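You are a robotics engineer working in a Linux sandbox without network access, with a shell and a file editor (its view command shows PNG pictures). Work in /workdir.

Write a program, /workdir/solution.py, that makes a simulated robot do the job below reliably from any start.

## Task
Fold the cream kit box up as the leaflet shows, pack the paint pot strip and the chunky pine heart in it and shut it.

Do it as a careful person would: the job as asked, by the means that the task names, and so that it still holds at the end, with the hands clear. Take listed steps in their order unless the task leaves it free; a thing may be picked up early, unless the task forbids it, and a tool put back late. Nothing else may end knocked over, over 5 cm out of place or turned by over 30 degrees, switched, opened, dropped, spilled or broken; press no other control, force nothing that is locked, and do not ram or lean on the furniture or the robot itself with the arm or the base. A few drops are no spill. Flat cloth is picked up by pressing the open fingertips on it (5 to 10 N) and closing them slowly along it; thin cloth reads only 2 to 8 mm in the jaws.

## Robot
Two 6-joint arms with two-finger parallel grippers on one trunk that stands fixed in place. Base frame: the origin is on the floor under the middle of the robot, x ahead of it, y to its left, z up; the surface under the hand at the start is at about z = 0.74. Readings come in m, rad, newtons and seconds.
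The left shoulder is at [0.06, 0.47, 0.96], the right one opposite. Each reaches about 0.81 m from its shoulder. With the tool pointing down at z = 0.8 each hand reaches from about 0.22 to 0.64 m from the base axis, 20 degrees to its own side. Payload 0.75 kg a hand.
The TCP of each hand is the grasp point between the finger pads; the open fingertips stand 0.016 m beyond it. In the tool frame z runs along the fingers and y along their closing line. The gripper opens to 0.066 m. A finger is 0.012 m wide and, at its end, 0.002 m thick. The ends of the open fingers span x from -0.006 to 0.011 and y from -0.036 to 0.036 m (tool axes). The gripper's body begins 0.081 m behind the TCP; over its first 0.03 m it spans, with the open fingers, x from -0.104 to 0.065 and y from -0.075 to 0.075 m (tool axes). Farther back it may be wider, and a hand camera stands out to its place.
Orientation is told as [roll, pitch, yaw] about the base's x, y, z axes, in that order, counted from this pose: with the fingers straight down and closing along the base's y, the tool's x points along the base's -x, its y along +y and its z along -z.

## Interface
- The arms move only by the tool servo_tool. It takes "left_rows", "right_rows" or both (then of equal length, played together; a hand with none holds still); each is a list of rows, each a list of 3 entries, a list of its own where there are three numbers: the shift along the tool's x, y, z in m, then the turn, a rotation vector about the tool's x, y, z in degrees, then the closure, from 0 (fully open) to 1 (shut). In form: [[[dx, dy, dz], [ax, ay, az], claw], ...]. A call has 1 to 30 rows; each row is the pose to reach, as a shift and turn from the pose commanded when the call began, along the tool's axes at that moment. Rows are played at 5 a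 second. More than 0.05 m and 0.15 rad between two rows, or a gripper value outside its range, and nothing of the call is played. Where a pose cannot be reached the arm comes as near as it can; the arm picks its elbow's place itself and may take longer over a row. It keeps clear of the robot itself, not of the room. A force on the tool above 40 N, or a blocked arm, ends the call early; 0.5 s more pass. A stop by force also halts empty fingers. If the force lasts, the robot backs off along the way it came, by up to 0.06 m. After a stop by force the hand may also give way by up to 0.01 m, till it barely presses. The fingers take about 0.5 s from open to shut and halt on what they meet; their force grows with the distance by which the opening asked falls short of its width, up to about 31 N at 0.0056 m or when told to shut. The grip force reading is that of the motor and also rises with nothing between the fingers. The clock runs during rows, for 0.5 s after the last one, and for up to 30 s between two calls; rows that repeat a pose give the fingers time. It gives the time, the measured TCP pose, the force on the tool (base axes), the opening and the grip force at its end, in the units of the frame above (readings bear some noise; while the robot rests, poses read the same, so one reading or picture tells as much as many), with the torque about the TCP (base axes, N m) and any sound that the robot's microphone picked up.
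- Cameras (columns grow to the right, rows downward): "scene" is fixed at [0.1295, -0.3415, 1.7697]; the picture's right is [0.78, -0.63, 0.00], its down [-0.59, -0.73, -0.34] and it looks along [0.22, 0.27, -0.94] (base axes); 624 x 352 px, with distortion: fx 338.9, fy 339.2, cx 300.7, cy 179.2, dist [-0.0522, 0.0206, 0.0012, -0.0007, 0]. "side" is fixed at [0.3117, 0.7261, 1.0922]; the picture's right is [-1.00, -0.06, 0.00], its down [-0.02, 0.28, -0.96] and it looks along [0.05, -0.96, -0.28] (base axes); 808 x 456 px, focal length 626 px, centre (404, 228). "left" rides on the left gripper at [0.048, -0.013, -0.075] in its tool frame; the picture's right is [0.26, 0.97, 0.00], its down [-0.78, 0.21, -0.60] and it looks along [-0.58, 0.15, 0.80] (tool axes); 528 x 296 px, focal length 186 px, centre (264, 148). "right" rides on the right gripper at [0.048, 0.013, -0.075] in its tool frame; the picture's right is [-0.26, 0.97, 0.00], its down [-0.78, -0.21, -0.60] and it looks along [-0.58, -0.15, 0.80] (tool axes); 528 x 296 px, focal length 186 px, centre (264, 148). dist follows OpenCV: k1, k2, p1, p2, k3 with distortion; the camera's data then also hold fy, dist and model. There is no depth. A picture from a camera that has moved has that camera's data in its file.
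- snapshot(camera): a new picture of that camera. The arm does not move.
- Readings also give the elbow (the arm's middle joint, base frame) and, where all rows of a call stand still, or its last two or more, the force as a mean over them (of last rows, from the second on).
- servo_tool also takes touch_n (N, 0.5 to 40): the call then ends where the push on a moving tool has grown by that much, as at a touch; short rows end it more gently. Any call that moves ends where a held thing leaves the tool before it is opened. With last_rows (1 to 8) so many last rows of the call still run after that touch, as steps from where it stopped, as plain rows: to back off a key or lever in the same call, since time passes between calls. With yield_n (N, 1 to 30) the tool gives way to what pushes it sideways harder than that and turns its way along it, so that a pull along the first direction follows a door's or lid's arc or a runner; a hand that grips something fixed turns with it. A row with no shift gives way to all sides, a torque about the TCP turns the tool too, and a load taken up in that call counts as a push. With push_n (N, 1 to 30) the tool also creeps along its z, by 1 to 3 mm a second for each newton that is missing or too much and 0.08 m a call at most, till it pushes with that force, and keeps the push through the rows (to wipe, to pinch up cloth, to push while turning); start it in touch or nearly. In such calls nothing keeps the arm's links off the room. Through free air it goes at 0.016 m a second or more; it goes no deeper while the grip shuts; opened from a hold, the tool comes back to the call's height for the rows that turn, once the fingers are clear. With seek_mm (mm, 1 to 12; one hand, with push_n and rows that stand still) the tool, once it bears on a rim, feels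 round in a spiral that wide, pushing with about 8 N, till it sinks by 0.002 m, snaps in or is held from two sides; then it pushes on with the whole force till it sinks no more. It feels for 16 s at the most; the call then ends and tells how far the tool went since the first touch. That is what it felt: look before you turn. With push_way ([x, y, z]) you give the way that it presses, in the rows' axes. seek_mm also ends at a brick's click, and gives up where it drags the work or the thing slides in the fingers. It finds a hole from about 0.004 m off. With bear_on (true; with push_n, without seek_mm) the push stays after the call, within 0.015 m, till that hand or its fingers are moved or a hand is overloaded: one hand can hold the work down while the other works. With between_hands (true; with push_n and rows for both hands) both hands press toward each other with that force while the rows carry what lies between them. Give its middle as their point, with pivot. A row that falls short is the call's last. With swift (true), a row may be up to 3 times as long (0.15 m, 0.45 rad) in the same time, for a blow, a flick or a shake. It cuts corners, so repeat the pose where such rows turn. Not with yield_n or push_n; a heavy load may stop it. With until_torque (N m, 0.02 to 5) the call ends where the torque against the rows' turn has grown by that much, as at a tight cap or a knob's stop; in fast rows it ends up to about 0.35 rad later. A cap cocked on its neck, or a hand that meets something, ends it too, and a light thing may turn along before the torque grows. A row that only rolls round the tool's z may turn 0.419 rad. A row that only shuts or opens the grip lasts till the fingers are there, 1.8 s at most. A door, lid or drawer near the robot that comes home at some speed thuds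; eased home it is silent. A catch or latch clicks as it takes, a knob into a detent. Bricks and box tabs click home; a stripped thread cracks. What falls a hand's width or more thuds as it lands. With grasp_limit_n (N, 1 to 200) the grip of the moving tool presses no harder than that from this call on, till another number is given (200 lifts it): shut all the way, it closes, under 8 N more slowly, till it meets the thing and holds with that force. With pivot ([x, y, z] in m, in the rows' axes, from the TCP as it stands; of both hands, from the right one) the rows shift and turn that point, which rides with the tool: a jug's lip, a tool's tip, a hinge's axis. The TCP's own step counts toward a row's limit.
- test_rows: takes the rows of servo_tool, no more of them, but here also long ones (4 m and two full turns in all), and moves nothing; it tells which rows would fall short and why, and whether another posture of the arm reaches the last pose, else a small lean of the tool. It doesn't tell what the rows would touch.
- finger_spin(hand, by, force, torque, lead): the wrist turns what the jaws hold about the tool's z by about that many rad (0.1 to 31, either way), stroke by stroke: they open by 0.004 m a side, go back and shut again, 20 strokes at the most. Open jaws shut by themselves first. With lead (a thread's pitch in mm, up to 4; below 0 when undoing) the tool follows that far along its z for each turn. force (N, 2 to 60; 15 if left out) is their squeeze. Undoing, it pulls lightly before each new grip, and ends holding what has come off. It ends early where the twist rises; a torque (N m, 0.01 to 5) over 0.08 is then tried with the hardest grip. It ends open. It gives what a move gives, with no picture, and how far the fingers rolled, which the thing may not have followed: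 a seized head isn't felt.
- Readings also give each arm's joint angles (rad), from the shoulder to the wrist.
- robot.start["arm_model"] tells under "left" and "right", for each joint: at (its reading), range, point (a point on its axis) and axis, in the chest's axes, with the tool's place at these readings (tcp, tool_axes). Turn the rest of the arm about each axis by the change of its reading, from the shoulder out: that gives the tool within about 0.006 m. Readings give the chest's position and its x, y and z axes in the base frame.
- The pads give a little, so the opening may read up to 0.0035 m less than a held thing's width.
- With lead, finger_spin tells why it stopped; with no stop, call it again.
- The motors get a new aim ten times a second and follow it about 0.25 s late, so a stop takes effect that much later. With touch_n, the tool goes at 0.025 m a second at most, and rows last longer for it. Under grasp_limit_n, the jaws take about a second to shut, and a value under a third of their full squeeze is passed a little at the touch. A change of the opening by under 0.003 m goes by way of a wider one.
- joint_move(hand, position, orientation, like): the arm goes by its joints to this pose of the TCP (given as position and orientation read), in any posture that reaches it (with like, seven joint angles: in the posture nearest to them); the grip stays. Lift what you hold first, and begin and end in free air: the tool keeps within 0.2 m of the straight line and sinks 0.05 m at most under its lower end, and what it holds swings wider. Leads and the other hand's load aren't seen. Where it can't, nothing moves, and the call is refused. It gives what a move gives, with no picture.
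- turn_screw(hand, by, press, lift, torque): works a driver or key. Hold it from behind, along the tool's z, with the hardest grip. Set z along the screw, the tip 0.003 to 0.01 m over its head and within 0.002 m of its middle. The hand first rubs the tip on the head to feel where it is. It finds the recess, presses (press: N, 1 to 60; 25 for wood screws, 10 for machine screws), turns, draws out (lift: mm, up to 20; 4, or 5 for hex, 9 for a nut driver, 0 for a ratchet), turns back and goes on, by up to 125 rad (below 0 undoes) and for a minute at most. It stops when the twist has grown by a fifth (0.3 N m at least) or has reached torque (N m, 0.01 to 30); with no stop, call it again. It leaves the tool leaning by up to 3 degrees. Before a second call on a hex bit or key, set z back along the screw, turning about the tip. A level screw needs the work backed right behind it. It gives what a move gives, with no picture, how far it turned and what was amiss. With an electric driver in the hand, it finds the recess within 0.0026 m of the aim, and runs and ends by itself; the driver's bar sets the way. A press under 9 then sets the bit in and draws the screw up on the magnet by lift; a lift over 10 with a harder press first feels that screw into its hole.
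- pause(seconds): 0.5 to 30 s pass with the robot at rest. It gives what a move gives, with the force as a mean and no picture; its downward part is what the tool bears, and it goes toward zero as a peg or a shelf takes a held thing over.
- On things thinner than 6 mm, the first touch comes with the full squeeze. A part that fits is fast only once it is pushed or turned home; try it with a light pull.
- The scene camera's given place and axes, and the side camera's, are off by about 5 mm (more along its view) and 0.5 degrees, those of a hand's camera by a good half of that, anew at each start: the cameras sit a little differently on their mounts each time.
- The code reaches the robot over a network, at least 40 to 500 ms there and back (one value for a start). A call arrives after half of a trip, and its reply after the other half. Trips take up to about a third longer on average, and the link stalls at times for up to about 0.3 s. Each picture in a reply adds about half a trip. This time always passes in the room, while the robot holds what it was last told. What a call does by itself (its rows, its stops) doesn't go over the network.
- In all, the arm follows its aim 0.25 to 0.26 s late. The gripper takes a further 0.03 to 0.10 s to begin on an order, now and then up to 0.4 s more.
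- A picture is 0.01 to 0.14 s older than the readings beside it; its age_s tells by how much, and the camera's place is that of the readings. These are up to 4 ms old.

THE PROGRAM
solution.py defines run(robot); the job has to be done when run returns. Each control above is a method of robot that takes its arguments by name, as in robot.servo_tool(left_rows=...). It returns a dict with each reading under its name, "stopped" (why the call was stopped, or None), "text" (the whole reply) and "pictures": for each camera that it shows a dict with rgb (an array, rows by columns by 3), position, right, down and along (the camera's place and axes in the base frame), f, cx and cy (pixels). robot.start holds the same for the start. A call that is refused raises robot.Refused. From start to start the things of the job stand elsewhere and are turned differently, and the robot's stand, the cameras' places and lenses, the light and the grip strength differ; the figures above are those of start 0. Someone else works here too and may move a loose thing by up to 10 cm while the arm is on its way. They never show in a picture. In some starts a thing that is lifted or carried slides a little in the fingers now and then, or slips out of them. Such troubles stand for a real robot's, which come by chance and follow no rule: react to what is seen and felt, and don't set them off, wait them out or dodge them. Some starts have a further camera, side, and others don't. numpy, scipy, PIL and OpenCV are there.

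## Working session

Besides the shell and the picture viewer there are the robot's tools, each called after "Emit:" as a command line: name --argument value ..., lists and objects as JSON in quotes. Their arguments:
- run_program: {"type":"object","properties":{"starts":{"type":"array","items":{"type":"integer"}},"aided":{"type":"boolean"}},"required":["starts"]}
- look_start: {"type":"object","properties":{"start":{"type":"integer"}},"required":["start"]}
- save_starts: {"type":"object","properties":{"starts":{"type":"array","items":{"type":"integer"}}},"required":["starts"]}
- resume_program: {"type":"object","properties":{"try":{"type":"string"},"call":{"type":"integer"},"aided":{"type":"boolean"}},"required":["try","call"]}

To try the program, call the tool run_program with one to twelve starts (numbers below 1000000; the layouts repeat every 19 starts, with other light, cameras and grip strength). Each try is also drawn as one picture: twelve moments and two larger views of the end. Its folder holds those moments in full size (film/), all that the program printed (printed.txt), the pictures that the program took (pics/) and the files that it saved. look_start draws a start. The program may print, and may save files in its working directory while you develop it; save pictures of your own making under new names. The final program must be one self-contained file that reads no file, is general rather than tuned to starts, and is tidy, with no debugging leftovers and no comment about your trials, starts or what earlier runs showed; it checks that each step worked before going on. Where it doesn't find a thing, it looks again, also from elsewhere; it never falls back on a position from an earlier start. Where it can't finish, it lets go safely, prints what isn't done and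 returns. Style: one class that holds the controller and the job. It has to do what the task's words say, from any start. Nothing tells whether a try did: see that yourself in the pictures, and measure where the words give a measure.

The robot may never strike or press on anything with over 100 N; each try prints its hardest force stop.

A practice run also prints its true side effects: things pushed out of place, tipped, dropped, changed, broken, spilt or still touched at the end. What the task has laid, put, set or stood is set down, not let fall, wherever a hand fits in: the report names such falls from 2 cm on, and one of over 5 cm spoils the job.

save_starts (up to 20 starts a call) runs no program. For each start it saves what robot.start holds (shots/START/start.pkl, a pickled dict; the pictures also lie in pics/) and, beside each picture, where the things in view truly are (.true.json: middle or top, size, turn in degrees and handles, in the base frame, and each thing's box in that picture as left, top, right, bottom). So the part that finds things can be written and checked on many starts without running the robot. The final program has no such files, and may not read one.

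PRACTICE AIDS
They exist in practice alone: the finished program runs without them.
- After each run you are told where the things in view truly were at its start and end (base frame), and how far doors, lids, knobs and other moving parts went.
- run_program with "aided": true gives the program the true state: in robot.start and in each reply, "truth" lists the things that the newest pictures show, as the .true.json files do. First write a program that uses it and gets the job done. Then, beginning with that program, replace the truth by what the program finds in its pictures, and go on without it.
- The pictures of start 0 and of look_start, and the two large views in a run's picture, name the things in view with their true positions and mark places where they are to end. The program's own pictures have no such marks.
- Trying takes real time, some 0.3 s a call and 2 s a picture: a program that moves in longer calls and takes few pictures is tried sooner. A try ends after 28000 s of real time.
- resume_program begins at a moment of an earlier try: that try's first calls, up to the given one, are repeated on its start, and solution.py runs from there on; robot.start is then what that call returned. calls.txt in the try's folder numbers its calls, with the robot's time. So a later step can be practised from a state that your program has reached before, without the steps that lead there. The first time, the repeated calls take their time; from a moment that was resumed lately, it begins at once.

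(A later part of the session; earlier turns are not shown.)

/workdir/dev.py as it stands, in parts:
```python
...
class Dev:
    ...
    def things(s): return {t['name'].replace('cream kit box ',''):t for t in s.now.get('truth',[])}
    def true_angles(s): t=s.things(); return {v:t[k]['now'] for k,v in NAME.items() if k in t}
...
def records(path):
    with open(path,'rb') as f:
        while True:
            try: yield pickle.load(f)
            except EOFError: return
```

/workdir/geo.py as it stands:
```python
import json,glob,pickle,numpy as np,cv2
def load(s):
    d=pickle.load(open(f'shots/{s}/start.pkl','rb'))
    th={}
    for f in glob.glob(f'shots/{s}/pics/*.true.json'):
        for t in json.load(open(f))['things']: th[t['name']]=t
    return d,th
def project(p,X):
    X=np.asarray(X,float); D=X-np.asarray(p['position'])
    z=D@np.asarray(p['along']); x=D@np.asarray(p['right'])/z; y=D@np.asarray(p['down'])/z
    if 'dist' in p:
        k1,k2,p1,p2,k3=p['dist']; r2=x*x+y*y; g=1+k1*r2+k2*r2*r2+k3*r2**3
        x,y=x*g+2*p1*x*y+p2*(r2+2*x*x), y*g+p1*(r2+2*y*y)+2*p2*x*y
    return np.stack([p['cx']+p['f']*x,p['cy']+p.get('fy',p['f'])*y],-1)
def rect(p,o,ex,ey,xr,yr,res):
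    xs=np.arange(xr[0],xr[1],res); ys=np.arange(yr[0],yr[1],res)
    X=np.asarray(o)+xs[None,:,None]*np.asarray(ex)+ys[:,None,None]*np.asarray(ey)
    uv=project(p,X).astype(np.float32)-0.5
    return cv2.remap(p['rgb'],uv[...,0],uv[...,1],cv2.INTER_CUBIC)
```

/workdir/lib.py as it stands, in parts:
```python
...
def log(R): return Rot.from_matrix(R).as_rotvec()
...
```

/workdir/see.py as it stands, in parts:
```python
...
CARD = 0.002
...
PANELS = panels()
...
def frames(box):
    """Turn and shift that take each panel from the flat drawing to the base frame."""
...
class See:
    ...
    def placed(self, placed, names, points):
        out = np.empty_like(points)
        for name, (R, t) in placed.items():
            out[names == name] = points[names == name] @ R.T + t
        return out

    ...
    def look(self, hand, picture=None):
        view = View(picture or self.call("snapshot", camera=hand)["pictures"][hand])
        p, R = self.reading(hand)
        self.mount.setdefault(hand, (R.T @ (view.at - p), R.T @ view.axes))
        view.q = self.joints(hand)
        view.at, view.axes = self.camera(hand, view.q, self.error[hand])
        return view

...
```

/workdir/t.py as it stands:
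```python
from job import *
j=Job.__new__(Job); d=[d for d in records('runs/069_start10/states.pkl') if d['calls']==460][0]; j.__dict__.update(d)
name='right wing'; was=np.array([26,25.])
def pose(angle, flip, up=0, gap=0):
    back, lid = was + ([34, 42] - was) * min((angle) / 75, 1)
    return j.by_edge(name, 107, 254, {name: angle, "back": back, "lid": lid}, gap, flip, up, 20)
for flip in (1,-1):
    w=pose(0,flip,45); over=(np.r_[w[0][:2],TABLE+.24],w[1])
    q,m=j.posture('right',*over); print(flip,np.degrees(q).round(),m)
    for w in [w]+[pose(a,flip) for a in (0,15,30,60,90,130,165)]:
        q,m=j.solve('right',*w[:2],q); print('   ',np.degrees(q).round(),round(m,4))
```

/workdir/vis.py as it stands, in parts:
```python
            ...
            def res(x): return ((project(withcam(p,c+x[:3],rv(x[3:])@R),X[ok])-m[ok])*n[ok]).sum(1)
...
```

View /workdir/v/a.png

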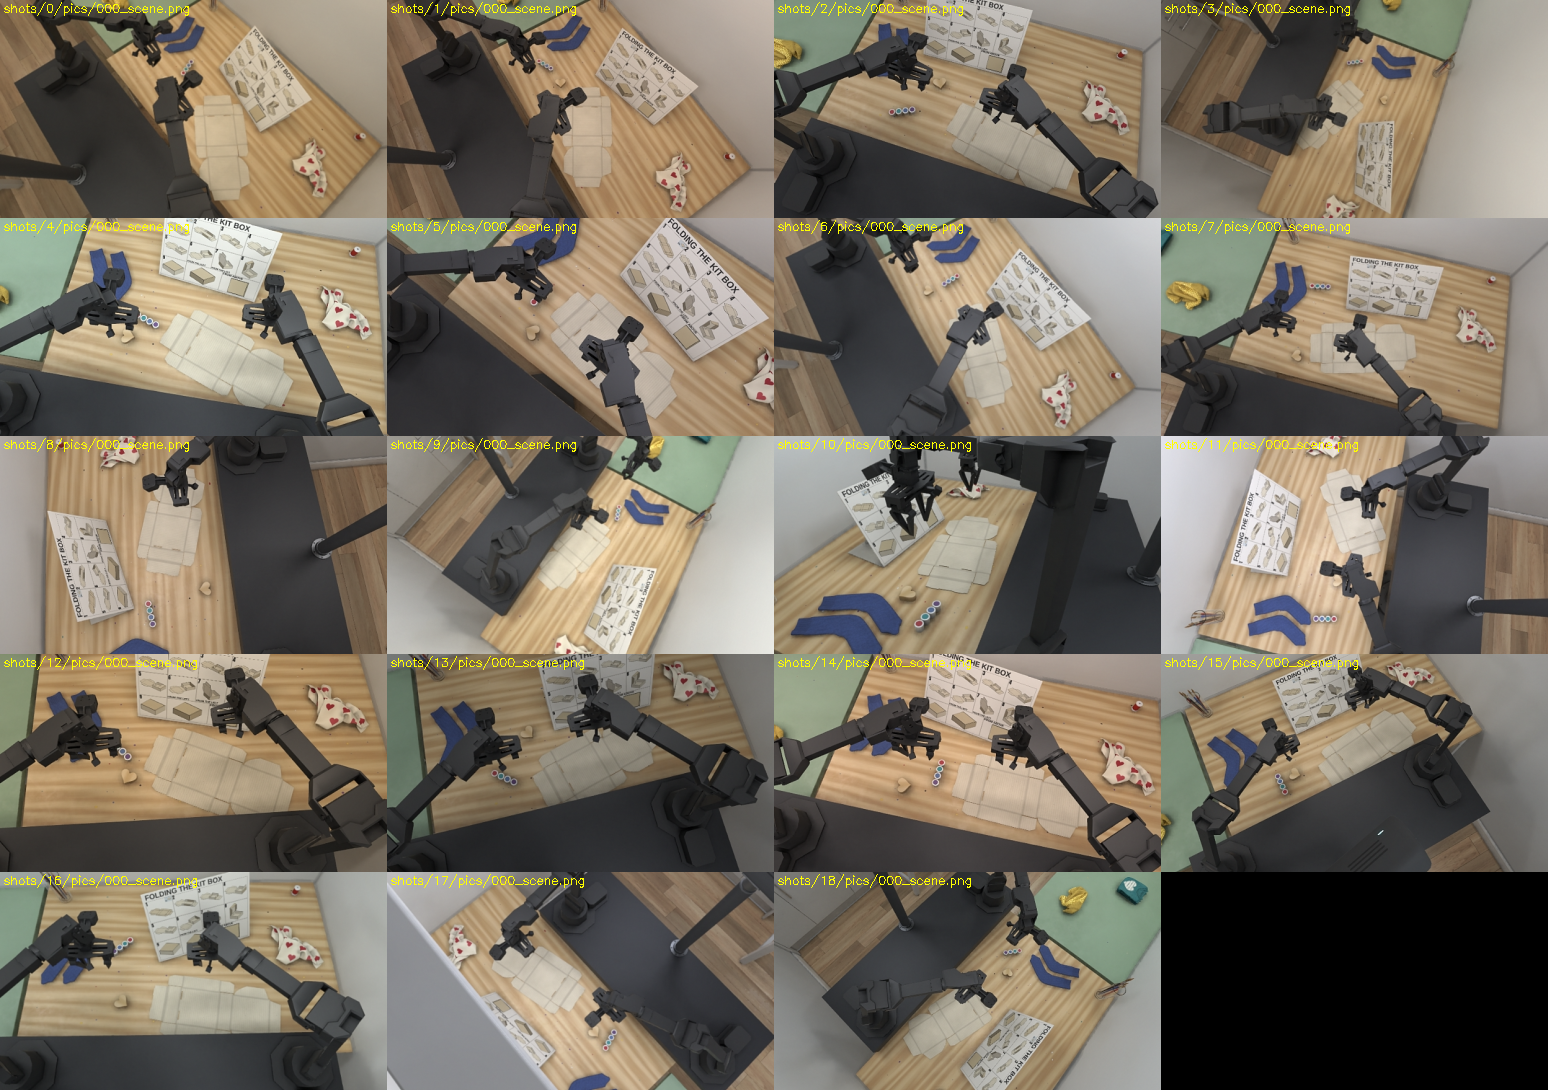

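```bash
cd /workdir; ls runs/048_start10 | head -20; cat > t10.py <<'E'
from dev import *
for f in sorted(glob.glob('runs/*/pics.pkl')):
    R=list(records(f)); print(f.split('/')[1][:3],len(R),R[0]['call'],R[-1]['call'],end=' | ')
E
python3 t10.py; for r in 038 046 048 049 050 051; do echo; echo $r; sed 's/  */ /g' runs/${r}_start10/log.txt | grep -E "down|shifted|dragged|hold" | cut -c1-44 | head -16 | tr '\n' ';'; done; python3 - <<'E'
from dev import *
r=list(records('runs/069_start10/pics.pkl'))[3]
print(r.keys()); 
for t in r['now']['truth'][:4]: print(t)
print({k:(v if k!='rgb' else v.shape) for k,v in r['pic'].items()})
E
```

```text
calls.txt
film.png
log.txt
pics.pkl
printed.txt
solution.py
states.pkl
022 21 4 51 | 023 6 57 68 | 024 6 57 72 | 025 24 54 119 | 026 15 59 109 | 027 18 75 117 | 028 12 75 121 | 029 12 75 121 | 030 18 75 133 | 031 31 75 141 | 032 33 75 185 | 034 21 80 153 | 035 19 83 134 | 036 56 85 259 | 037 18 85 131 | 038 34 85 177 | 039 10 185 210 | 040 19 213 267 | 041 22 213 256 | 042 18 229 271 | 043 19 229 276 | 044 11 278 299 | 045 9 287 302 | 046 9 179 198 | 047 47 193 342 | 048 7 216 235 | 049 12 222 263 | 050 29 272 340 | 051 18 318 365 | 052 4 357 369 | 053 4 363 374 | 054 7 364 383 | 055 7 363 379 | 056 4 375 381 | 057 2 382 383 | 058 2 377 378 | 059 13 380 431 | 060 22 406 459 | 061 60 405 616 | 062 9 411 424 | 063 10 426 446 | 064 8 448 460 | 065 28 426 482 | 066 28 416 474 | 067 30 414 481 | 068 3 407 414 | 069 18 410 462 | 070 40 450 534 | 071 17 510 538 | 072 12 488 509 | 073 10 509 524 | 074 3 502 506 | 075 5 502 510 | 076 7 502 514 | 077 13 502 523 | 
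038
[86 139] left side 0 d=5 270 down in [-8.3 -;[94 156] left side 4 d=8 270 down in [-10.2 ;[102 171] left side 23 d=12 270 down in [-13;[110 187] left side 34 d=17 -90 down in [-16;[117 202] left side 60 d=34 -90 down in [-34;[124 217] left side 67 d=40 -90 down in [-40;[132 234] hold r tip [ 1.8 29.4 2.5] lag [ 1;[135 238] dragged r tip [-22.3 24.5 2.2] lag;[138 241] shifted 374.4,-31.3,179.7 Ls=71 (7;[141 248] right side 0 d=5 270 down in [-5.9;[150 271] right side 17 d=10 -90 down in [-1;[158 285] right side 29 d=15 -90 down in [-1;[166 302] right side 60 d=35 270 down in [-3;[173 316] right side 69 d=42 270 down in [-4;
046
[180 330] right side 74 d=50 -90 down in [-5;[187 344] right side 82 d=50 270 down in [-5;[194 358] left side 71 d=50 270 down in [-51;
048
[209 388] hold r tip [ 1.3 29.6 2.4] lag [ 1;[213 393] dragged r tip [26.9 6. 2.8] lag [-;[216 396] shifted 347.1,2.8,178.2 Rs=85 Ls=8;
049
[220 404] hold l tip [ 2.9 -118. 3. ] lag [ ;[245 460] hold r tip [ 1.9 118.8 3.4] lag [ ;
050
[270 522] hold r tip [ 0.9 118.9 3.3] lag [ ;[273 527] inner -0 d=5 0 down in [-3.4 -0.4];[281 545] inner 8 d=10 0 down in [-7.6 -0.5];[289 561] inner 17 d=12 0 down in [-11. -0.4;[297 577] inner 26 d=15 0 down in [-12. -0.4;[305 592] inner 50 d=39 0 down in [-34.7 -0.;[312 606] inner 70 d=49 0 down in [-47.9 -0.;
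051
[340 671] hold r tip [ 1.3 49.6 5.8] lag [ 1;dict_keys(['call', 'cam', 'pic', 'now', 'box', 'error'])
{'name': 'cream kit box', 'centre': [0.368, 0.01, 0.741], 'size': [0.152, 0.161, 0.002], 'yaw': 178.0, 'tilt': 0, 'foot_top_z': [0.74, 0.742]}
{'name': 'paint pot strip', 'centre': [0.355, 0.302, 0.752], 'size': [0.11, 0.026, 0.024], 'yaw': -99.0, 'tilt': 0, 'foot_top_z': [0.74, 0.764]}
{'name': 'cream kit box inside', 'top': [0.367, 0.009, 0.742], 'size': [0.126, 0.126], 'yaw': 178.0}
{'name': 'chunky pine heart', 'centre': [0.459, 0.251, 0.75], 'size': [0.058, 0.05, 0.02], 'yaw': 147.0, 'tilt': 0, 'foot_top_z': [0.74, 0.76]}
{'position': array([ 0.2818, -0.0507,  0.9149]), 'right': array([ 0.511 ,  0.8589, -0.0324]), 'down': array([ 0.6978, -0.3926,  0.5992]), 'along': array([ 0.5019, -0.3288, -0.8   ]), 'f': 186.5, 'cx': 264.0, 'cy': 148.0, 'age_s': 0.015, 'rgb': (296, 528, 3)}
```

```bash
cd /workdir; for r in 038 046 047 048 049 050 051 058 059 069; do echo "== $r"; tail -n +4 runs/${r}_start10/solution.py | cut -c1-170; done 2>/dev/null | head -120
```

```text
== 038
    j=Job.__new__(Job); j.restore(robot,'/workdir/runs/035_start10/state_flat.pkl')
    j.home=(0.374,-0.03)
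    for name in ('left side','right side'):
        j.bend('right',name,55,52.8,75)
    j.keep('sides')
== 046
    j=Job.__new__(Job); j.restore(robot,'/workdir/runs/038_start10/state_sides.pkl')
    for name in ('right side','left side'):
        for i in range(2): j.sweep('right',name,55,52.8,162,N=16)
    j.keep('sides')
== 047
    j=Job.__new__(Job); j.restore(robot,'046',191)
    j.home=(0.374,-0.03)
    for i in range(2): j.sweep('right','left side',55,52.8,162,N=18)
    j.shift('right',*j.home)
    for hand,other,end in (('left','right','front'),('right','left','back')):
        j.hold_floor(other)
        for side in ('left','right'):
            j.fold_ear(hand,f'{side} {end} ear',135 if end=='front' else 150)
        j.let_up(other,0.08)
    j.go(right=j.aside('right'))
    j.home=(0.385,-0.025)
    j.bend('left','inner',0,52.1,80)
    j.hold_down("right", j.spot(0, 50), j.upright("right", 0, 15), claw=0.6, force=12)
    assert j.check(['left'])
    j.raise_front()
    j.keep('raised')
    j.roll_front()
    j.keep('tray')
== 048
    j=Job.__new__(Job); j.restore(robot,'047',205)
    j.home=(0.35,0.0)
    j.shift('right',*j.home)
    for hand,other,end in (('right','left','back'),('left','right','front')):
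        for side in ('left','right'):
            j.fold_ear(hand,f'{side} {end} ear',75 if end=='front' else 85)
        j.go(**{hand:j.aside(hand)})
    j.keep('ears')
== 049
    j=Job.__new__(Job); j.restore(robot,'048',216)
    j.home=(0.35,0.0)
    for hand,other,end in (('right','left','back'),('left','right','front')):
        j.hold_floor(other)
        for side in ('left','right'):
            j.fold_ear(hand,f'{side} {end} ear',75 if end=='front' else 85)
        j.let_up(other)
        j.go(**{hand:j.aside(hand)})
    j.keep('ears')
== 050
    j=Job.__new__(Job); j.restore(robot,'049',266)
    j.home=(j.box['x'],j.box['y'])
    j.hold_floor('right')
    j.bend('left','inner',0,52.1,76)
    assert j.box['inner']>60
    j.keep('inner')
    j.raise_front()
    j.roll_front()
    j.keep('tray')
== 051
    j=Job.__new__(Job); j.restore(robot,'050',316)
    for side in ('left','right'):
        j.fold_ear('left',f'{side} front ear',88)
    j.let_up('right')
    j.hold_down("right", j.spot(0, 50), j.upright("right", 0, 15), claw=0.6, force=12)
    assert j.check(['left'])
    j.raise_front()
    j.roll_front()
    j.keep('tray')
== 058
    j=Job.__new__(Job); j.restore(robot,'055',366)
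    pose = j.crease("front", -50, j.upright("left"))
    R=j.tip('right',j.aim['right'])[1]
    j.move("left",pose(1,1,24,14),pace=0.05,slips=True); j.st('loose','left')
    for gap in (8,4.9):
        j.move("left",pose(1,1,24,gap),pace=0.05,slips=True); j.st('light','left')
        for f in (10,22):
            j.move('right',(j.spot(52,-77,53),R,1,np.r_[-f*Z,0,0,0]),slips=True); j.stat(f'press {f}','right')
        for _ in range(2):
            j.call('pause',seconds=2); j.stat('wait','right'); j.st('wait','left')
        j.move('right',(j.spot(52,-77,60),R,1,np.zeros(6))); j.stat('up','right')
        if j.true_angles()['ridge']>82: break
    j.move('right',(j.spot(60,-30,90),)); j.stat('up','right')
    j.move("left",pose(1,6,24,34),pace=0.1,slips=True,grasp_limit_n=200); j.st('open','left')
    j.move("left", pose(1, 12, 24, 34), pose(1, 12, 90, 34),slips=True); j.st('free','left')
    j.shot('left','scene')
    j.keep('tray')
== 059
    j=Job.__new__(Job); j.restore(robot,'058',378)
    j.both({'left':[j.aside('left')]})
    j.check(['right'])
    j.home=(0.372,0.0)
    j.shift('right',*j.home)
    j.both({'right':[j.aside('right')]})
    j.hold_down("left", j.spot(0, 0), j.upright("left", 0, 15), claw=0.4, force=10)
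    j.home=(j.box['x'],j.box['y'])
    j.bend('right','flap',0,43.8,76)
    j.bend('right','left wing',15,45.3,76)
    j.bend('right','right wing',15,45.3,76)
    j.keep('creased')
== 069
    j=Job.__new__(Job); j.restore(robot,'059',403)
    j.let_up('left',0.09)
    j.hold_down('left',j.spot(0,-22),j.upright('left',90,32),0.1,15)
    j.fold_ear('right','left back ear',93)
    j.fold_ear('right','right back ear',93)
    j.both({'right':[(j.spot(0,270,130),j.upright('right',0,20),0)]})
    j.touch('left',8)
    j.drag('left',0.35,-0.02,180); j.touch('left',15); j.check(['right'])
    j.note('bel',j.believed())
    j.raise_lid()
    j.fold_wing('left wing',88)
    j.fold_wing('right wing',88)
    j.fold_flap(68)
    j.let_up('left',0.09)
    j.keep('creased')
    j.close_lid()
    j.tuck()
```

```bash
cd /workdir; cat > t11.py <<'E'
from dev import *
import sys
out=[]
for run,idx in (('038',[2,8,14,26]),('049',[0,2,5,8]),('050',[1,7,13,22]),('058',[0]),('069',[5,6,9,11]),('070',[3,10,14])):
    R=list(records(f'runs/{run}_start10/pics.pkl'))
    for i in idx:
        r=R[i]; im=r['pic']['rgb'][...,::-1].copy(); im=cv2.resize(im,(528,296)); cv2.putText(im,f"{run}/{i} {r['cam']}",(2,14),0,0.5,(0,255,255),1); out.append(cv2.resize(im,None,fx=0.8,fy=0.8,interpolation=cv2.INTER_AREA))
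cv2.imwrite('v/a.png',np.vstack([np.hstack(out[i:i+4]) for i in range(0,20,4)]))
E
python3 t11.py
```

```text
(no output)
```

View /workdir/v/a.png

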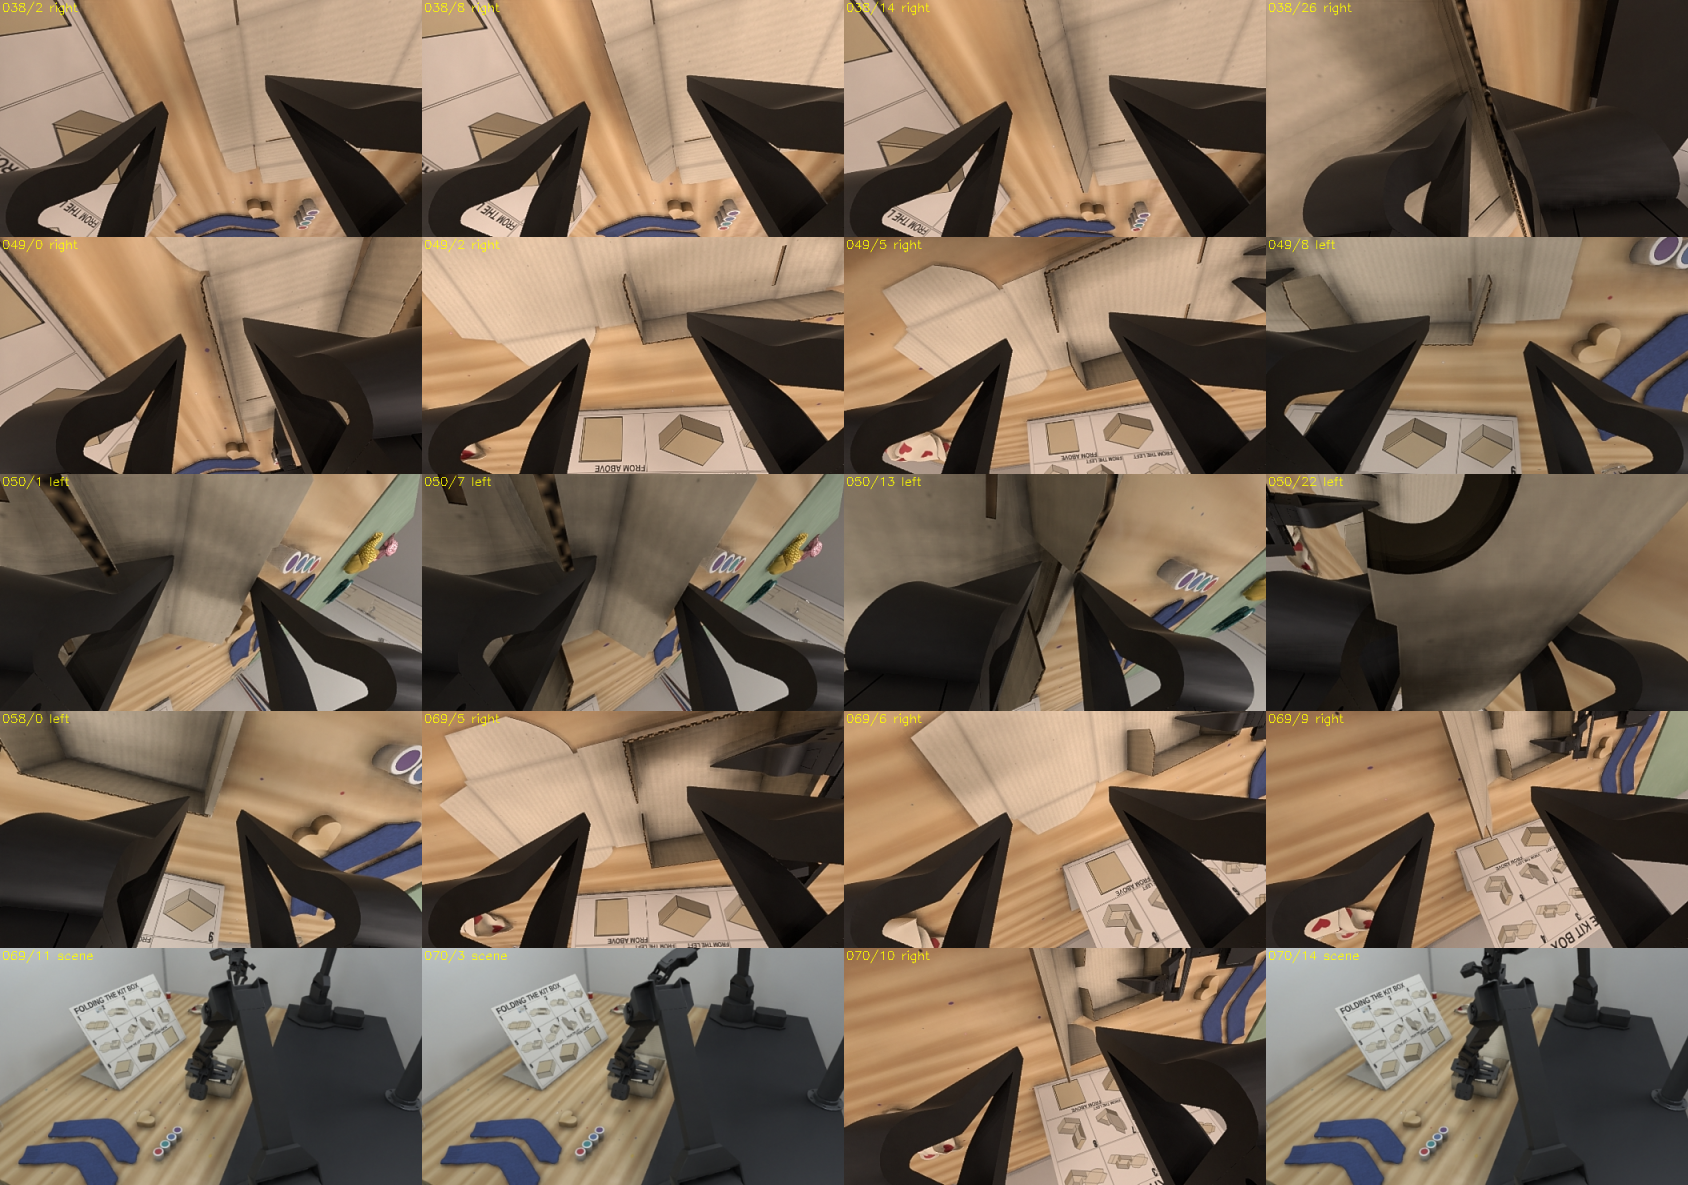

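```bash
cd /workdir; mkdir -p old; mv t.py t[2-9].py t10.py t11.py exp_pinch.py fold.py geo.py lib.py vis.py cal.pkl err10.pkl old/ 2>/dev/null; cat > trk.py <<'E'
from dev import *
import time
NAMES=list(PANELS)
OWNER=np.concatenate([[i]*len(p['points']) for i,p in enumerate(PANELS.values())])
POINTS=np.vstack([p['points'] for p in PANELS.values()]); NORMALS=np.vstack([p['normals'] for p in PANELS.values()])
def hull(o):
    h=cv2.convexHull(np.float32(o),clockwise=False)[:,0]; h=np.vstack([h]+[h[:1]]*(10-len(h))); e=np.roll(h,-1,0)-h
    n=np.c_[e[:,1],-e[:,0]]; return np.c_[n,-(n*h).sum(1)]
HULLS=np.array([hull(p['outline']) for p in PANELS.values()])
def lines(view,E0=0.04):
    if not hasattr(view,'lines'):
        lum=view.log.mean(2); ch=view.log[...,2]-view.log[...,0]
        x,y=np.meshgrid(*[np.arange(-6,7.)]*2); out=[]
        for a in np.arange(12)*15:
            u,v=x*np.cos(np.radians(a))+y*np.sin(np.radians(a)),y*np.cos(np.radians(a))-x*np.sin(np.radians(a))
            k=u*np.exp(-u*u/2/0.9**2-v*v/2/3**2); k/=(k*u).sum()
            e=cv2.filter2D(lum,-1,k)**2+2*cv2.filter2D(ch,-1,k)**2
            out.append(e)
        out=np.array(out); out=out/(out.max(0)+E0**2); out-=out.mean(0)
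        blind=cv2.dilate(cv2.morphologyEx(np.uint8(lum<np.log(62)),cv2.MORPH_OPEN,np.ones((5,5))),np.ones((9,9)))
        view.blind=blind; out*=1-blind
        view.lines={s:np.pad([cv2.GaussianBlur(o,(0,0),s) for o in out],((0,0),(1,1),(1,1))) for s in (1,3)}
    return view.lines
def rim(view,box,vis=None):
    P=frames(box); R=np.array([P[n][0] for n in NAMES]); t=np.array([P[n][1] for n in NAMES])
    eye=np.einsum('pi,pij->pj',view.at-t,R)
    k=slice(None) if vis is None else vis
    o=OWNER[k]; local=POINTS[k]+np.outer(np.sign(eye[o,2]),Z)*CARD/4
    at=np.einsum('nij,nj->ni',R[o],local)+t[o]; al=np.einsum('nij,nj->ni',R[o],np.cross(Z,NORMALS[k]))
    if vis is None:
        ray=(at-0.001*np.einsum('nij,nj->ni',R[o],NORMALS)-view.at)@R
        part=-eye[:,2:]/(ray[...,2]+1e-12)
        hit=eye[:,None]+part[...,None]*ray; hit[...,2]=1
        ins=(hit@HULLS.transpose(0,2,1)<=0).all(2)
        vis=~(ins&(part>0)&(part<0.975)&(np.arange(len(NAMES))[:,None]!=OWNER)).any(0)
        at,al=at[vis],al[vis]
    return at,al,vis
def agree(view,box,s,vis=None,full=False):
    at,al,vis=rim(view,box,vis); a=view.project(at); d=view.project(at+0.004*al)-a
    L=lines(view)[s]; k=np.rint(np.arctan2(-d[:,0],d[:,1])*12/np.pi).astype(int)%12
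    u=np.clip(a[:,0]+1,0,L.shape[2]-1.001); v=np.clip(a[:,1]+1,0,L.shape[1]-1.001); i,j=u.astype(int),v.astype(int); u-=i; v-=j
    val=(L[k,j,i]*(1-u)+L[k,j,i+1]*u)*(1-v)+(L[k,j+1,i]*(1-u)+L[k,j+1,i+1]*u)*v
    w=np.minimum(np.hypot(*d.T)/4,1.5)
    return (a,val,w,vis) if full else val@w
def search(views,box,doubts):
    keys=list(doubts); sc=np.array(list(doubts.values())); base=np.array([box.get(k,0) for k in keys],float)
    state=lambda g:{**box,**dict(zip(keys,base+g*sc))}
    fine=np.array([0.001 if k in 'xy' else 0.4 if k=='yaw' else 0.6 if k=='lid' else 1.2 for k in keys])/sc
    def cost(g,s,vis=None): return 0.7*g@g-sum(agree(v,state(g),s,None if vis is None else vis[i]) for i,v in enumerate(views))
    def climb(g,s,steps):
        for st in steps:
            vis=[rim(v,state(g))[2] for v in views]; c=cost(g,s,vis); n=len(g)
            for _ in range(4):
                E=np.diag(fine*st); tr=[cost(g+e,s,vis) for e in E],[cost(g-e,s,vis) for e in E]
                gain=c-np.minimum(*tr); mv=np.where(np.less(*tr),1,-1)*(gain>0)*fine*st
                if gain.max()<=0: break
                b=np.zeros(n); b[gain.argmax()]=mv[gain.argmax()]; c2=cost(g+mv,s,vis)
                if c2<c-gain.max(): g,c=g+mv,c2
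                else: g,c=g+b,c-gain.max()
        return g
    g=np.zeros(len(keys))
    for rnd in range(2):
        for i in np.argsort(fine):
            if fine[i]<0.34:
                tries=[g+np.eye(len(g))[i]*(a-g[i]) for a in np.arange(-2.5,2.51,2.5*fine[i])]+[g]
                g=min(tries,key=lambda g:cost(g,3))
        g=climb(g,3,(2,))
    g=climb(g,1,(1,0.5,0.25))
    return state(g),-cost(g,1)
def load(run):
    S=Dev.__new__(type('J',(Dev,See,Core),{})); S.__dict__.update(next(records(glob.glob('runs/069*/states.pkl')[0])))
    for r in records(glob.glob(f'runs/{run}*/pics.pkl')[0]):
        if r['cam'] not in HANDS: continue
        S.now=r['now']; S.error=r['error']; v=S.look(r['cam'],r['pic']); b=S.things().get('cream kit box')
        box=dict(r['box']); tr=S.true_angles(); box.update(tr)
        yield S,r,v,box,tr,b
def overlay(v,box,s=1):
    im=cv2.resize(v.rgb[...,::-1],None,fx=1.5,fy=1.5,interpolation=cv2.INTER_CUBIC); a,val,w,_=agree(v,box,s,full=True)
    for u,c in zip(a,val):
        if abs(u).max()<2000: cv2.circle(im,(int(u[0]*1.5+.75),int(u[1]*1.5+.75)),1,(0,255,0) if c>0.2 else (0,0,255),-1)
    return im
E
cat > t1.py <<'E'
from trk import *
rng=np.random.default_rng(0)
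def test(run,calls,doubts):
    for S,r,v,box,tr,b in load(run):
        if S.now[r['cam']+'_opening']<0.038 or S.tip(r['cam'])[0][2]<0.79 or not calls[0]<=r['call']<=calls[1]: continue
        D={'x':0.004,'y':0.004,'yaw':1.5,**doubts}; res=[]; t=time.time()
        for k in range(2):
            st={**box,**{n:box.get(n,0)+d*rng.uniform(-1.3,1.3) for n,d in D.items()}}
            f,c=search([v],st,D); res.append(f"{c:4.0f} "+' '.join(f"{(f[n]-box.get(n,0))*(1000 if n in 'xy' else 1):5.1f}" for n in D))
        print(run,r['call'],r['cam'][0],' '.join(f"{box.get(n,0):3.0f}" for n in doubts),'|',' | '.join(res),f"{(time.time()-t)/2:.1f}s")
if __name__=='__main__':
    test('038',(85,130),{'left side':15})
    test('038',(139,177),{'right side':15})
    test('050',(270,316),{'inner':15})
E
timeout 500 python3 t1.py
```

```text
038 85 r   0 |   83  -0.8   1.4   0.1  -1.5 |   85  -1.7   0.8   0.2   5.1 0.4s
038 91 r   4 |   74   2.5  -4.0  -0.5  -1.4 |   78   2.2  -4.4  -0.5  -0.0 0.4s
038 93 r   4 |   85   0.3  -2.6  -0.0  -0.3 |   85  -0.4  -3.2   0.1   5.7 0.4s
038 99 r  23 |   81   0.7  -3.7  -0.0   4.1 |   78  -0.3  -1.4  -0.0  -0.4 0.4s
038 101 r  23 |   91   0.7  -2.2  -0.1   4.9 |   88   0.1  -2.2   0.0   1.7 0.4s
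038 107 r  34 |   91   1.0  -4.4  -0.2   2.1 |   87   0.1  -4.4  -0.2  -0.6 0.4s
038 109 r  34 |   89  -0.1  -2.0   0.1  -0.6 |   94   1.4  -2.1   0.0   3.8 0.4s
038 114 r  60 |   85  -9.5  -3.4  -0.7   0.5 |   87  -9.5  -3.6  -0.7   0.7 0.4s
038 116 r  60 |  111   0.7  -1.0  -0.1   0.4 |  110  -0.2  -1.1   0.1  -1.3 0.4s
038 121 r  67 |  103  -4.9  -2.0  -0.1   0.1 |  100  -4.7   0.1  -0.1   0.2 0.5s
038 123 r  67 |  110   0.4  -0.3   0.0   0.3 |  111  -0.4  -0.3   0.1  -1.1 0.4s
038 128 r  72 |   91  -9.5  -4.1  -0.7  -0.1 |   90  -9.0  -4.0  -0.8   0.7 0.4s
038 140 r   0 |  149  -0.7   3.9   0.6   5.4 |  149  -0.5   2.0   0.3   5.4 0.4s
038 147 r  17 |  152  -0.4  -2.6  -0.2  -1.2 |  151  -1.0  -2.6  -0.1   0.8 0.5s
038 149 r  17 |  146   0.8  -1.0   0.4  -6.4 |  145   0.7  -1.0   0.4  -5.8 0.4s
038 155 r  29 |  159  -0.6  -1.2  -0.1  -0.9 |  159  -1.3  -1.7   0.1   0.1 0.4s
038 157 r  29 |  160   0.6  -2.7   0.1  -1.5 |  160   0.7  -2.6  -0.0  -1.6 0.4s
038 163 r  60 |  153   5.8   1.1  -0.2   0.0 |  152   5.5   1.7  -0.4   0.9 0.4s
038 165 r  60 |  173   0.8  -2.0  -0.2  26.7 |  178   0.6  -2.1  -0.3  -1.7 0.4s
038 170 r  69 |  160   0.9  -1.9   0.7  13.0 |  157   0.9  -1.9   0.7  11.9 0.4s
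038 172 r  69 |  176  -0.2  -2.5   0.2  20.7 |  176   0.1  -2.2  -0.0  20.8 0.4s
038 177 r  74 |  163   4.0  -0.4   0.0  10.0 |  165   3.1  -0.8   0.6  10.1 0.4s
050 272 l  -0 |   52   4.2   0.3  -0.2  -0.5 |   55   3.3  -0.1  -0.5   0.0 0.4s
050 278 l   8 |   47   1.2   0.0   0.1   6.1 |   51   0.6  -0.2  -0.1  -2.6 0.4s
050 280 l   8 |   53   1.5   0.7   0.0   0.1 |   52   1.4   0.8  -0.1  -0.4 0.4s
050 286 l  17 |   54   0.6  -0.5  -0.1  -2.6 |   53   0.8  -0.4   0.1  -2.0 0.4s
050 288 l  17 |   59   1.2  -0.5  -0.4  -3.8 |   57   1.0  -0.4  -0.6  -4.1 0.4s
050 294 l  26 |   59   1.1   0.2   0.4   2.0 |   59   0.1   0.1  -0.2   0.6 0.4s
050 296 l  26 |   61   0.6  -0.1  -0.4  -0.5 |   61   0.6  -0.4  -0.3  -1.8 0.4s
050 302 l  50 |   72   0.1   2.0  -0.6   1.9 |   71   0.1   2.0  -0.6   1.7 0.4s
050 304 l  50 |   77  -0.8   2.6  -0.8   3.2 |   75   0.3   0.6  -0.4  -0.4 0.4s
050 309 l  70 |   74  -0.5   4.7  -0.3   5.2 |   84   0.6   0.2  -0.1  -0.6 0.4s
050 311 l  70 |   91   0.2   1.2  -0.1   0.5 |   92  -0.9   0.7  -0.6  -0.5 0.4s
050 316 l  74 |   97  -2.4   0.1  -1.0  -0.1 |   95  -2.5   0.1  -1.1   0.2 0.4s
```

```bash
cd /workdir; cat > t2.py <<'E'
from trk import *
out=[]
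for S,r,v,box,tr,b in load('038'):
    if r['call'] in (149,172):
        f,c=search([v],box,{'x':0.004,'y':0.004,'yaw':1.5,'right side':15}); im=overlay(v,box); im[cv2.resize(v.blind,im.shape[1::-1])>0,0]=140
        out.append(np.hstack([im,overlay(v,f)]))
cv2.imwrite('v/a.png',np.vstack(out))
E
python3 t2.py
```

```text
(no output)
```

View /workdir/v/a.png

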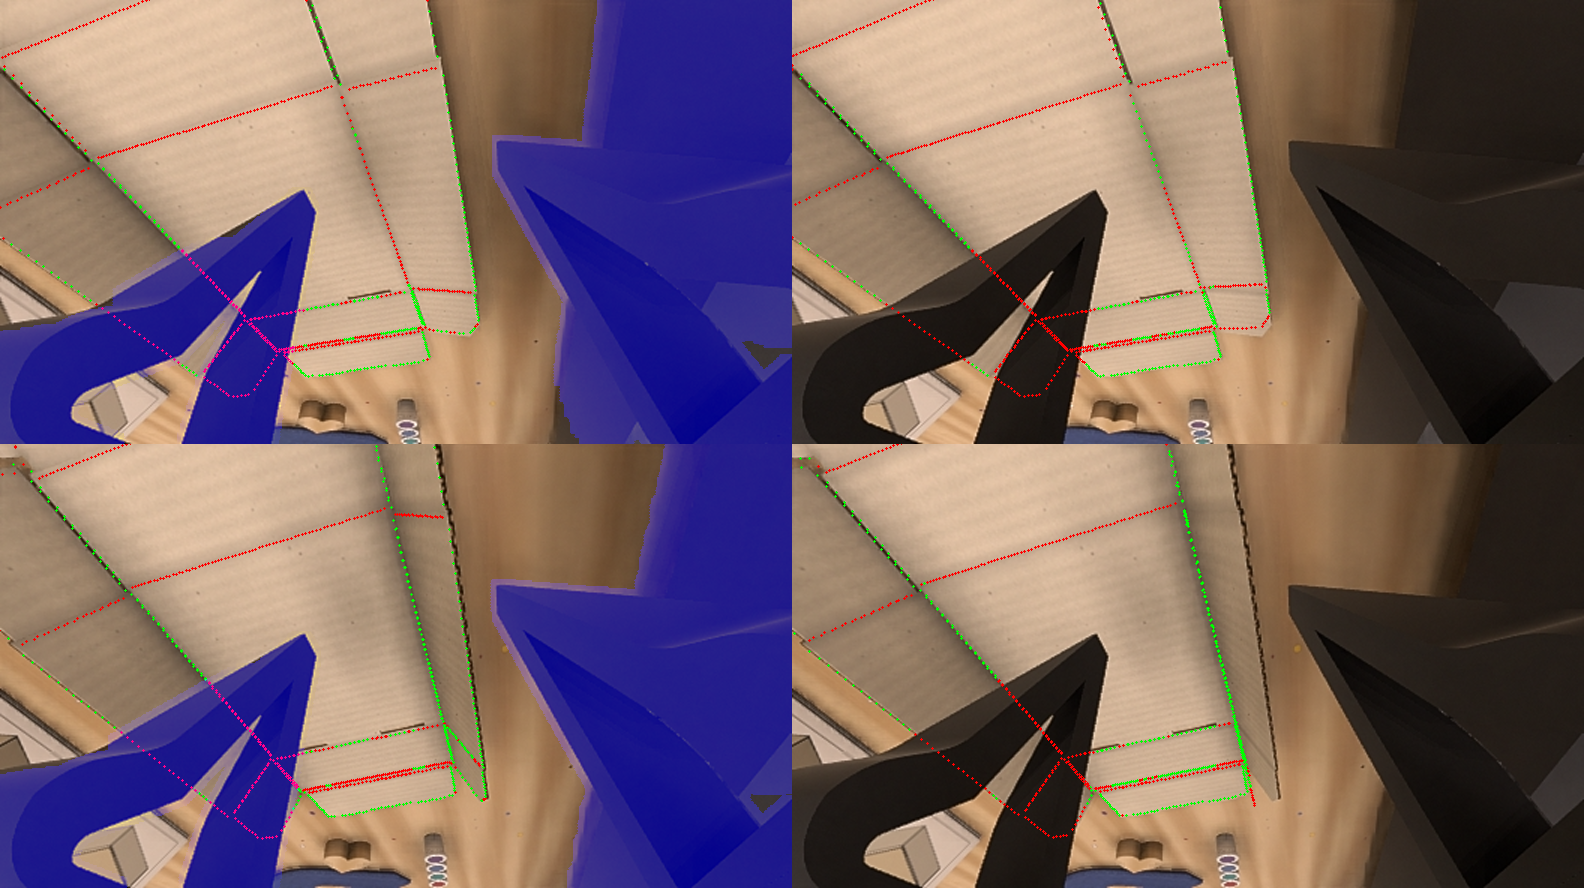

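```bash
cd /workdir; cat >> trk.py <<'E'

CORNERS=[np.c_[p['outline'],np.zeros(len(p['outline']))] for p in PANELS.values()]
def clip(seen):
    near=seen[:,2]-0.02
    if (near>0).all(): return seen
    out=[]
    for a,b,na,nb in zip(seen,np.roll(seen,-1,0),near,np.roll(near,-1)):
        if na>0: out.append(a)
        if na*nb<0: out.append(a+(b-a)*na/(na-nb))
    return np.array(out).reshape(-1,3)
def render(view,placed):
    im=np.zeros(view.rgb.shape[:2],np.uint8); f,c=view.lens['f'],np.array([view.lens['cx'],view.lens['cy']])-0.5
    polys=[]
    for name,corners in zip(NAMES,CORNERS):
        R,t=placed[name]; seen=corners@(R.T@view.axes)+(t-view.at)@view.axes; m=(seen.max(0)+seen.min(0))/2
        polys.append((9 if name=='floor' else m@m,name,clip(seen)))
    for _,name,seen in sorted(polys,key=lambda p:-p[0]):
        if len(seen):
            px=np.int32(16*(seen[:,:2]/seen[:,2:]*f+c))
            cv2.fillPoly(im,[px],1,shift=4)
            cv2.polylines(im,[px],True,2,shift=4)
    return im
def evidence(view,box,W=6):
    lum=cv2.GaussianBlur(view.log.mean(2),(0,0),0.7); ch=cv2.GaussianBlur(view.log[...,2]-view.log[...,0],(0,0),0.7)
    blind=cv2.dilate(cv2.morphologyEx(np.uint8(lum<np.log(62)),cv2.MORPH_OPEN,np.ones((7,7))),np.ones((7,7)))>0
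    im=np.uint8(render(view,frames(box))>0); k=np.ones((9,9))
    fg,bg=(cv2.erode(im,k)>0)&~blind,(cv2.dilate(im,k)==0)&~blind
    i,j=np.clip((ch+1.2)/0.015,0,99).astype(int),np.clip((lum-3.5)/0.1,0,24).astype(int)
    H=[cv2.GaussianBlur(np.bincount((i*25+j)[m],minlength=2500).reshape(100,25)/(m.sum()+1.),(0,0),sigmaX=3,sigmaY=1.2)+1e-5 for m in (fg,bg)]
    card=((H[0]-H[1])/(H[0]+H[1]))[i,j]*~blind
    g=np.hypot(cv2.Sobel(lum,-1,1,0),cv2.Sobel(lum,-1,0,1))/8; gc=np.hypot(cv2.Sobel(ch,-1,1,0),cv2.Sobel(ch,-1,0,1))/8
    e=g*g+2*gc*gc; e=cv2.GaussianBlur(e/(e+0.05**2),(0,0),1.0); e=(e-cv2.GaussianBlur(e,(0,0),6))*~blind
    view.card,view.edge=np.float32(card),np.float32(e); view.blind=np.uint8(blind)
OPT=dict(W=6,T=40)
def score(view,placed):
    im=render(view,placed)
    return cv2.mean(view.card,im)[0]*cv2.countNonZero(im)+(OPT['W']*view.edge[im==2].sum()-0.5*view.card[im==2].sum())
def cem(views,box,doubts,rng=np.random.default_rng(1)):
    keys=list(doubts); sc=np.array(list(doubts.values())); base=np.array([box.get(k,0) for k in keys],float); n=len(keys)
    state=lambda g:{**box,**dict(zip(keys,base+g*sc))}
    def val(g):
        P=frames(state(g)); return sum(score(v,P) for v in views)-OPT['T']*g@g/2
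    m,C=np.zeros(n),np.eye(n)
    for it in range(12):
        if it in (0,4):
            for v in views: evidence(v,state(m))
        G=rng.multivariate_normal(m,C,10*n); best=G[np.argsort([-val(g) for g in G])[:2*n]]
        C=0.3*C+0.7*(best-m).T@(best-m)/len(best); m=best.mean(0)
    return state(m),val(m)
def over2(v,box):
    im=v.rgb[...,::-1].copy(); r=render(v,frames(box)); im[r==2]=(0,255,0); return im
E
sed -i 's/f,c=search(\[v\],st,D)/f,c=cem([v],st,D)/; s/{c:4.0f}/{c\/1000:4.0f}/' t1.py; timeout 550 python3 t1.py
```

```text
038 85 r   0 |   41  -1.0   1.6   0.2  -1.6 |   41  -0.9   2.9   0.1  -1.4 0.7s
038 91 r   4 |   40   2.4  -1.7  -0.4  -2.9 |   40   2.2  -3.9  -0.4  -1.9 0.7s
038 93 r   4 |   42   0.0  -1.6   0.0   0.5 |   42   0.0  -2.9   0.1   0.7 0.7s
038 99 r  23 |   40   0.6  -3.7   0.0   4.4 |   40   0.4  -3.2  -0.1   4.1 0.6s
038 101 r  23 |   43   0.4  -2.5   0.1   4.8 |   43   0.5  -2.4   0.1   5.7 0.7s
038 107 r  34 |   41   0.9  -4.5  -0.3   3.0 |   41   0.9  -3.8  -0.3   3.0 0.7s
038 109 r  34 |   43   0.7   0.8   0.0   2.6 |   43   0.9  -1.5  -0.0   3.4 0.6s
038 114 r  60 |   32  -9.8  -3.0  -0.7   1.4 |   32  -9.8  -4.9  -0.6   1.5 0.6s
038 116 r  60 |   46   0.5   1.3   0.0   1.7 |   46   0.4   0.2  -0.0   1.3 0.6s
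038 121 r  67 |   38  -5.0  -0.1   0.0   1.4 |   38  -5.1  -1.8   0.0   1.2 0.6s
038 123 r  67 |   46  -0.7   6.2   0.0  -0.6 |   46  -0.6   5.8   0.0  -0.4 0.6s
038 128 r  72 |   37  -9.8  -6.5  -0.7   0.9 |   37  -9.9  -2.8  -0.7   0.7 0.6s
038 140 r   0 |   55  -0.8   4.4   0.5   4.8 |   55  -0.7   4.3   0.4   4.5 0.6s
038 147 r  17 |   54  -0.8   1.5  -0.1   0.9 |   54  -0.9   1.9  -0.0   1.3 0.6s
038 149 r  17 |   56   0.5   1.6   0.2  -1.5 |   56   0.8  -0.0   0.1  -3.6 0.6s
038 155 r  29 |   54  -1.1   1.7   0.1   0.5 |   55  -1.2   1.3   0.0   0.5 0.6s
038 157 r  29 |   55   0.5   0.1   0.1  -0.6 |   55   0.6  -0.0   0.0  -0.2 0.6s
038 163 r  60 |   45   6.1   3.5  -0.3   0.8 |   45   6.3   3.0  -0.4   0.6 0.6s
038 165 r  60 |   55   1.2  -1.4  -0.2  -1.3 |   55   1.0  -0.3  -0.1  -1.0 0.6s
038 170 r  69 |   49   1.0  -1.1   0.6   0.7 |   50   0.9  -1.7   0.7   0.6 0.6s
038 172 r  69 |   45  -0.2  -2.5   0.2  16.3 |   45  -0.1  -2.5   0.2  16.2 0.6s
038 177 r  74 |   49   3.4   0.0   0.3   0.9 |   49   3.1   0.3   0.4   1.3 0.6s
050 272 l  -0 |   34   3.4   0.4  -0.5  -1.3 |   35   3.1   0.6  -0.7  -2.5 0.6s
050 278 l   8 |   32  -0.0  -0.4  -0.4  -2.6 |   32  -0.0  -0.0  -0.5  -4.2 0.6s
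050 280 l   8 |   35   1.1   1.0  -0.1  -1.6 |   35   0.8   1.0  -0.3  -1.9 0.6s
050 286 l  17 |   33  -1.4  -0.7  -0.4  -0.7 |   33  -0.2  -0.7  -0.2  -3.1 0.6s
050 288 l  17 |   35   1.1  -0.4  -0.4  -3.0 |   35   1.0  -0.3  -0.4  -3.2 0.6s
050 294 l  26 |   34  -0.4  -0.2  -0.1   0.4 |   33  -0.3  -2.3  -0.6 -11.7 0.6s
050 296 l  26 |   36   0.1  -0.4  -0.2  -0.5 |   36   0.0  -0.4  -0.2   0.3 0.6s
050 302 l  50 |   31   0.4   2.3  -0.5   3.7 |   31   0.5   2.3  -0.4   3.8 0.7s
050 304 l  50 |   37  -0.8   2.6  -0.6   5.0 |   37  -0.5   2.6  -0.7   5.1 0.7s
050 309 l  70 |   33  -0.3   0.7  -0.2   2.0 |   33   0.3   1.0  -0.1   2.3 0.7s
050 311 l  70 |   37   0.7   1.9  -0.2   2.3 |   37  -0.7   2.1  -0.5   2.9 0.7s
050 316 l  74 |   35  -2.4   1.2  -1.1   2.4 |   29  -0.0   1.6   0.2  16.2 0.7s
```

```bash
cd /workdir; cat > t2.py <<'E'
from trk import *
import matplotlib
E
cat > t2.py <<'E'
from trk import *
out=[]
for run,calls in (('038',(172,)),('050',(316,)),('070',(450,474)),('077',(502,))):
  for S,r,v,box,tr,b in load(run):
    if r['call'] in calls:
        ch=cv2.GaussianBlur(v.log[...,2]-v.log[...,0],(0,0),0.7); g=cv2.GaussianBlur(v.log[...,1]-(v.log[...,2]+v.log[...,0])/2,(0,0),0.7)
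        out.append(np.hstack([over2(v,box),cv2.applyColorMap(np.uint8(np.clip((ch+0.8)/0.8,0,1)*255),cv2.COLORMAP_TURBO),cv2.applyColorMap(np.uint8(np.clip((g+0.1)/0.2,0,1)*255),cv2.COLORMAP_TURBO)]))
cv2.imwrite('v/a.png',cv2.resize(np.vstack(out),None,fx=0.85,fy=0.85,interpolation=cv2.INTER_AREA))
E
python3 t2.py
```

```text
(no output)
```

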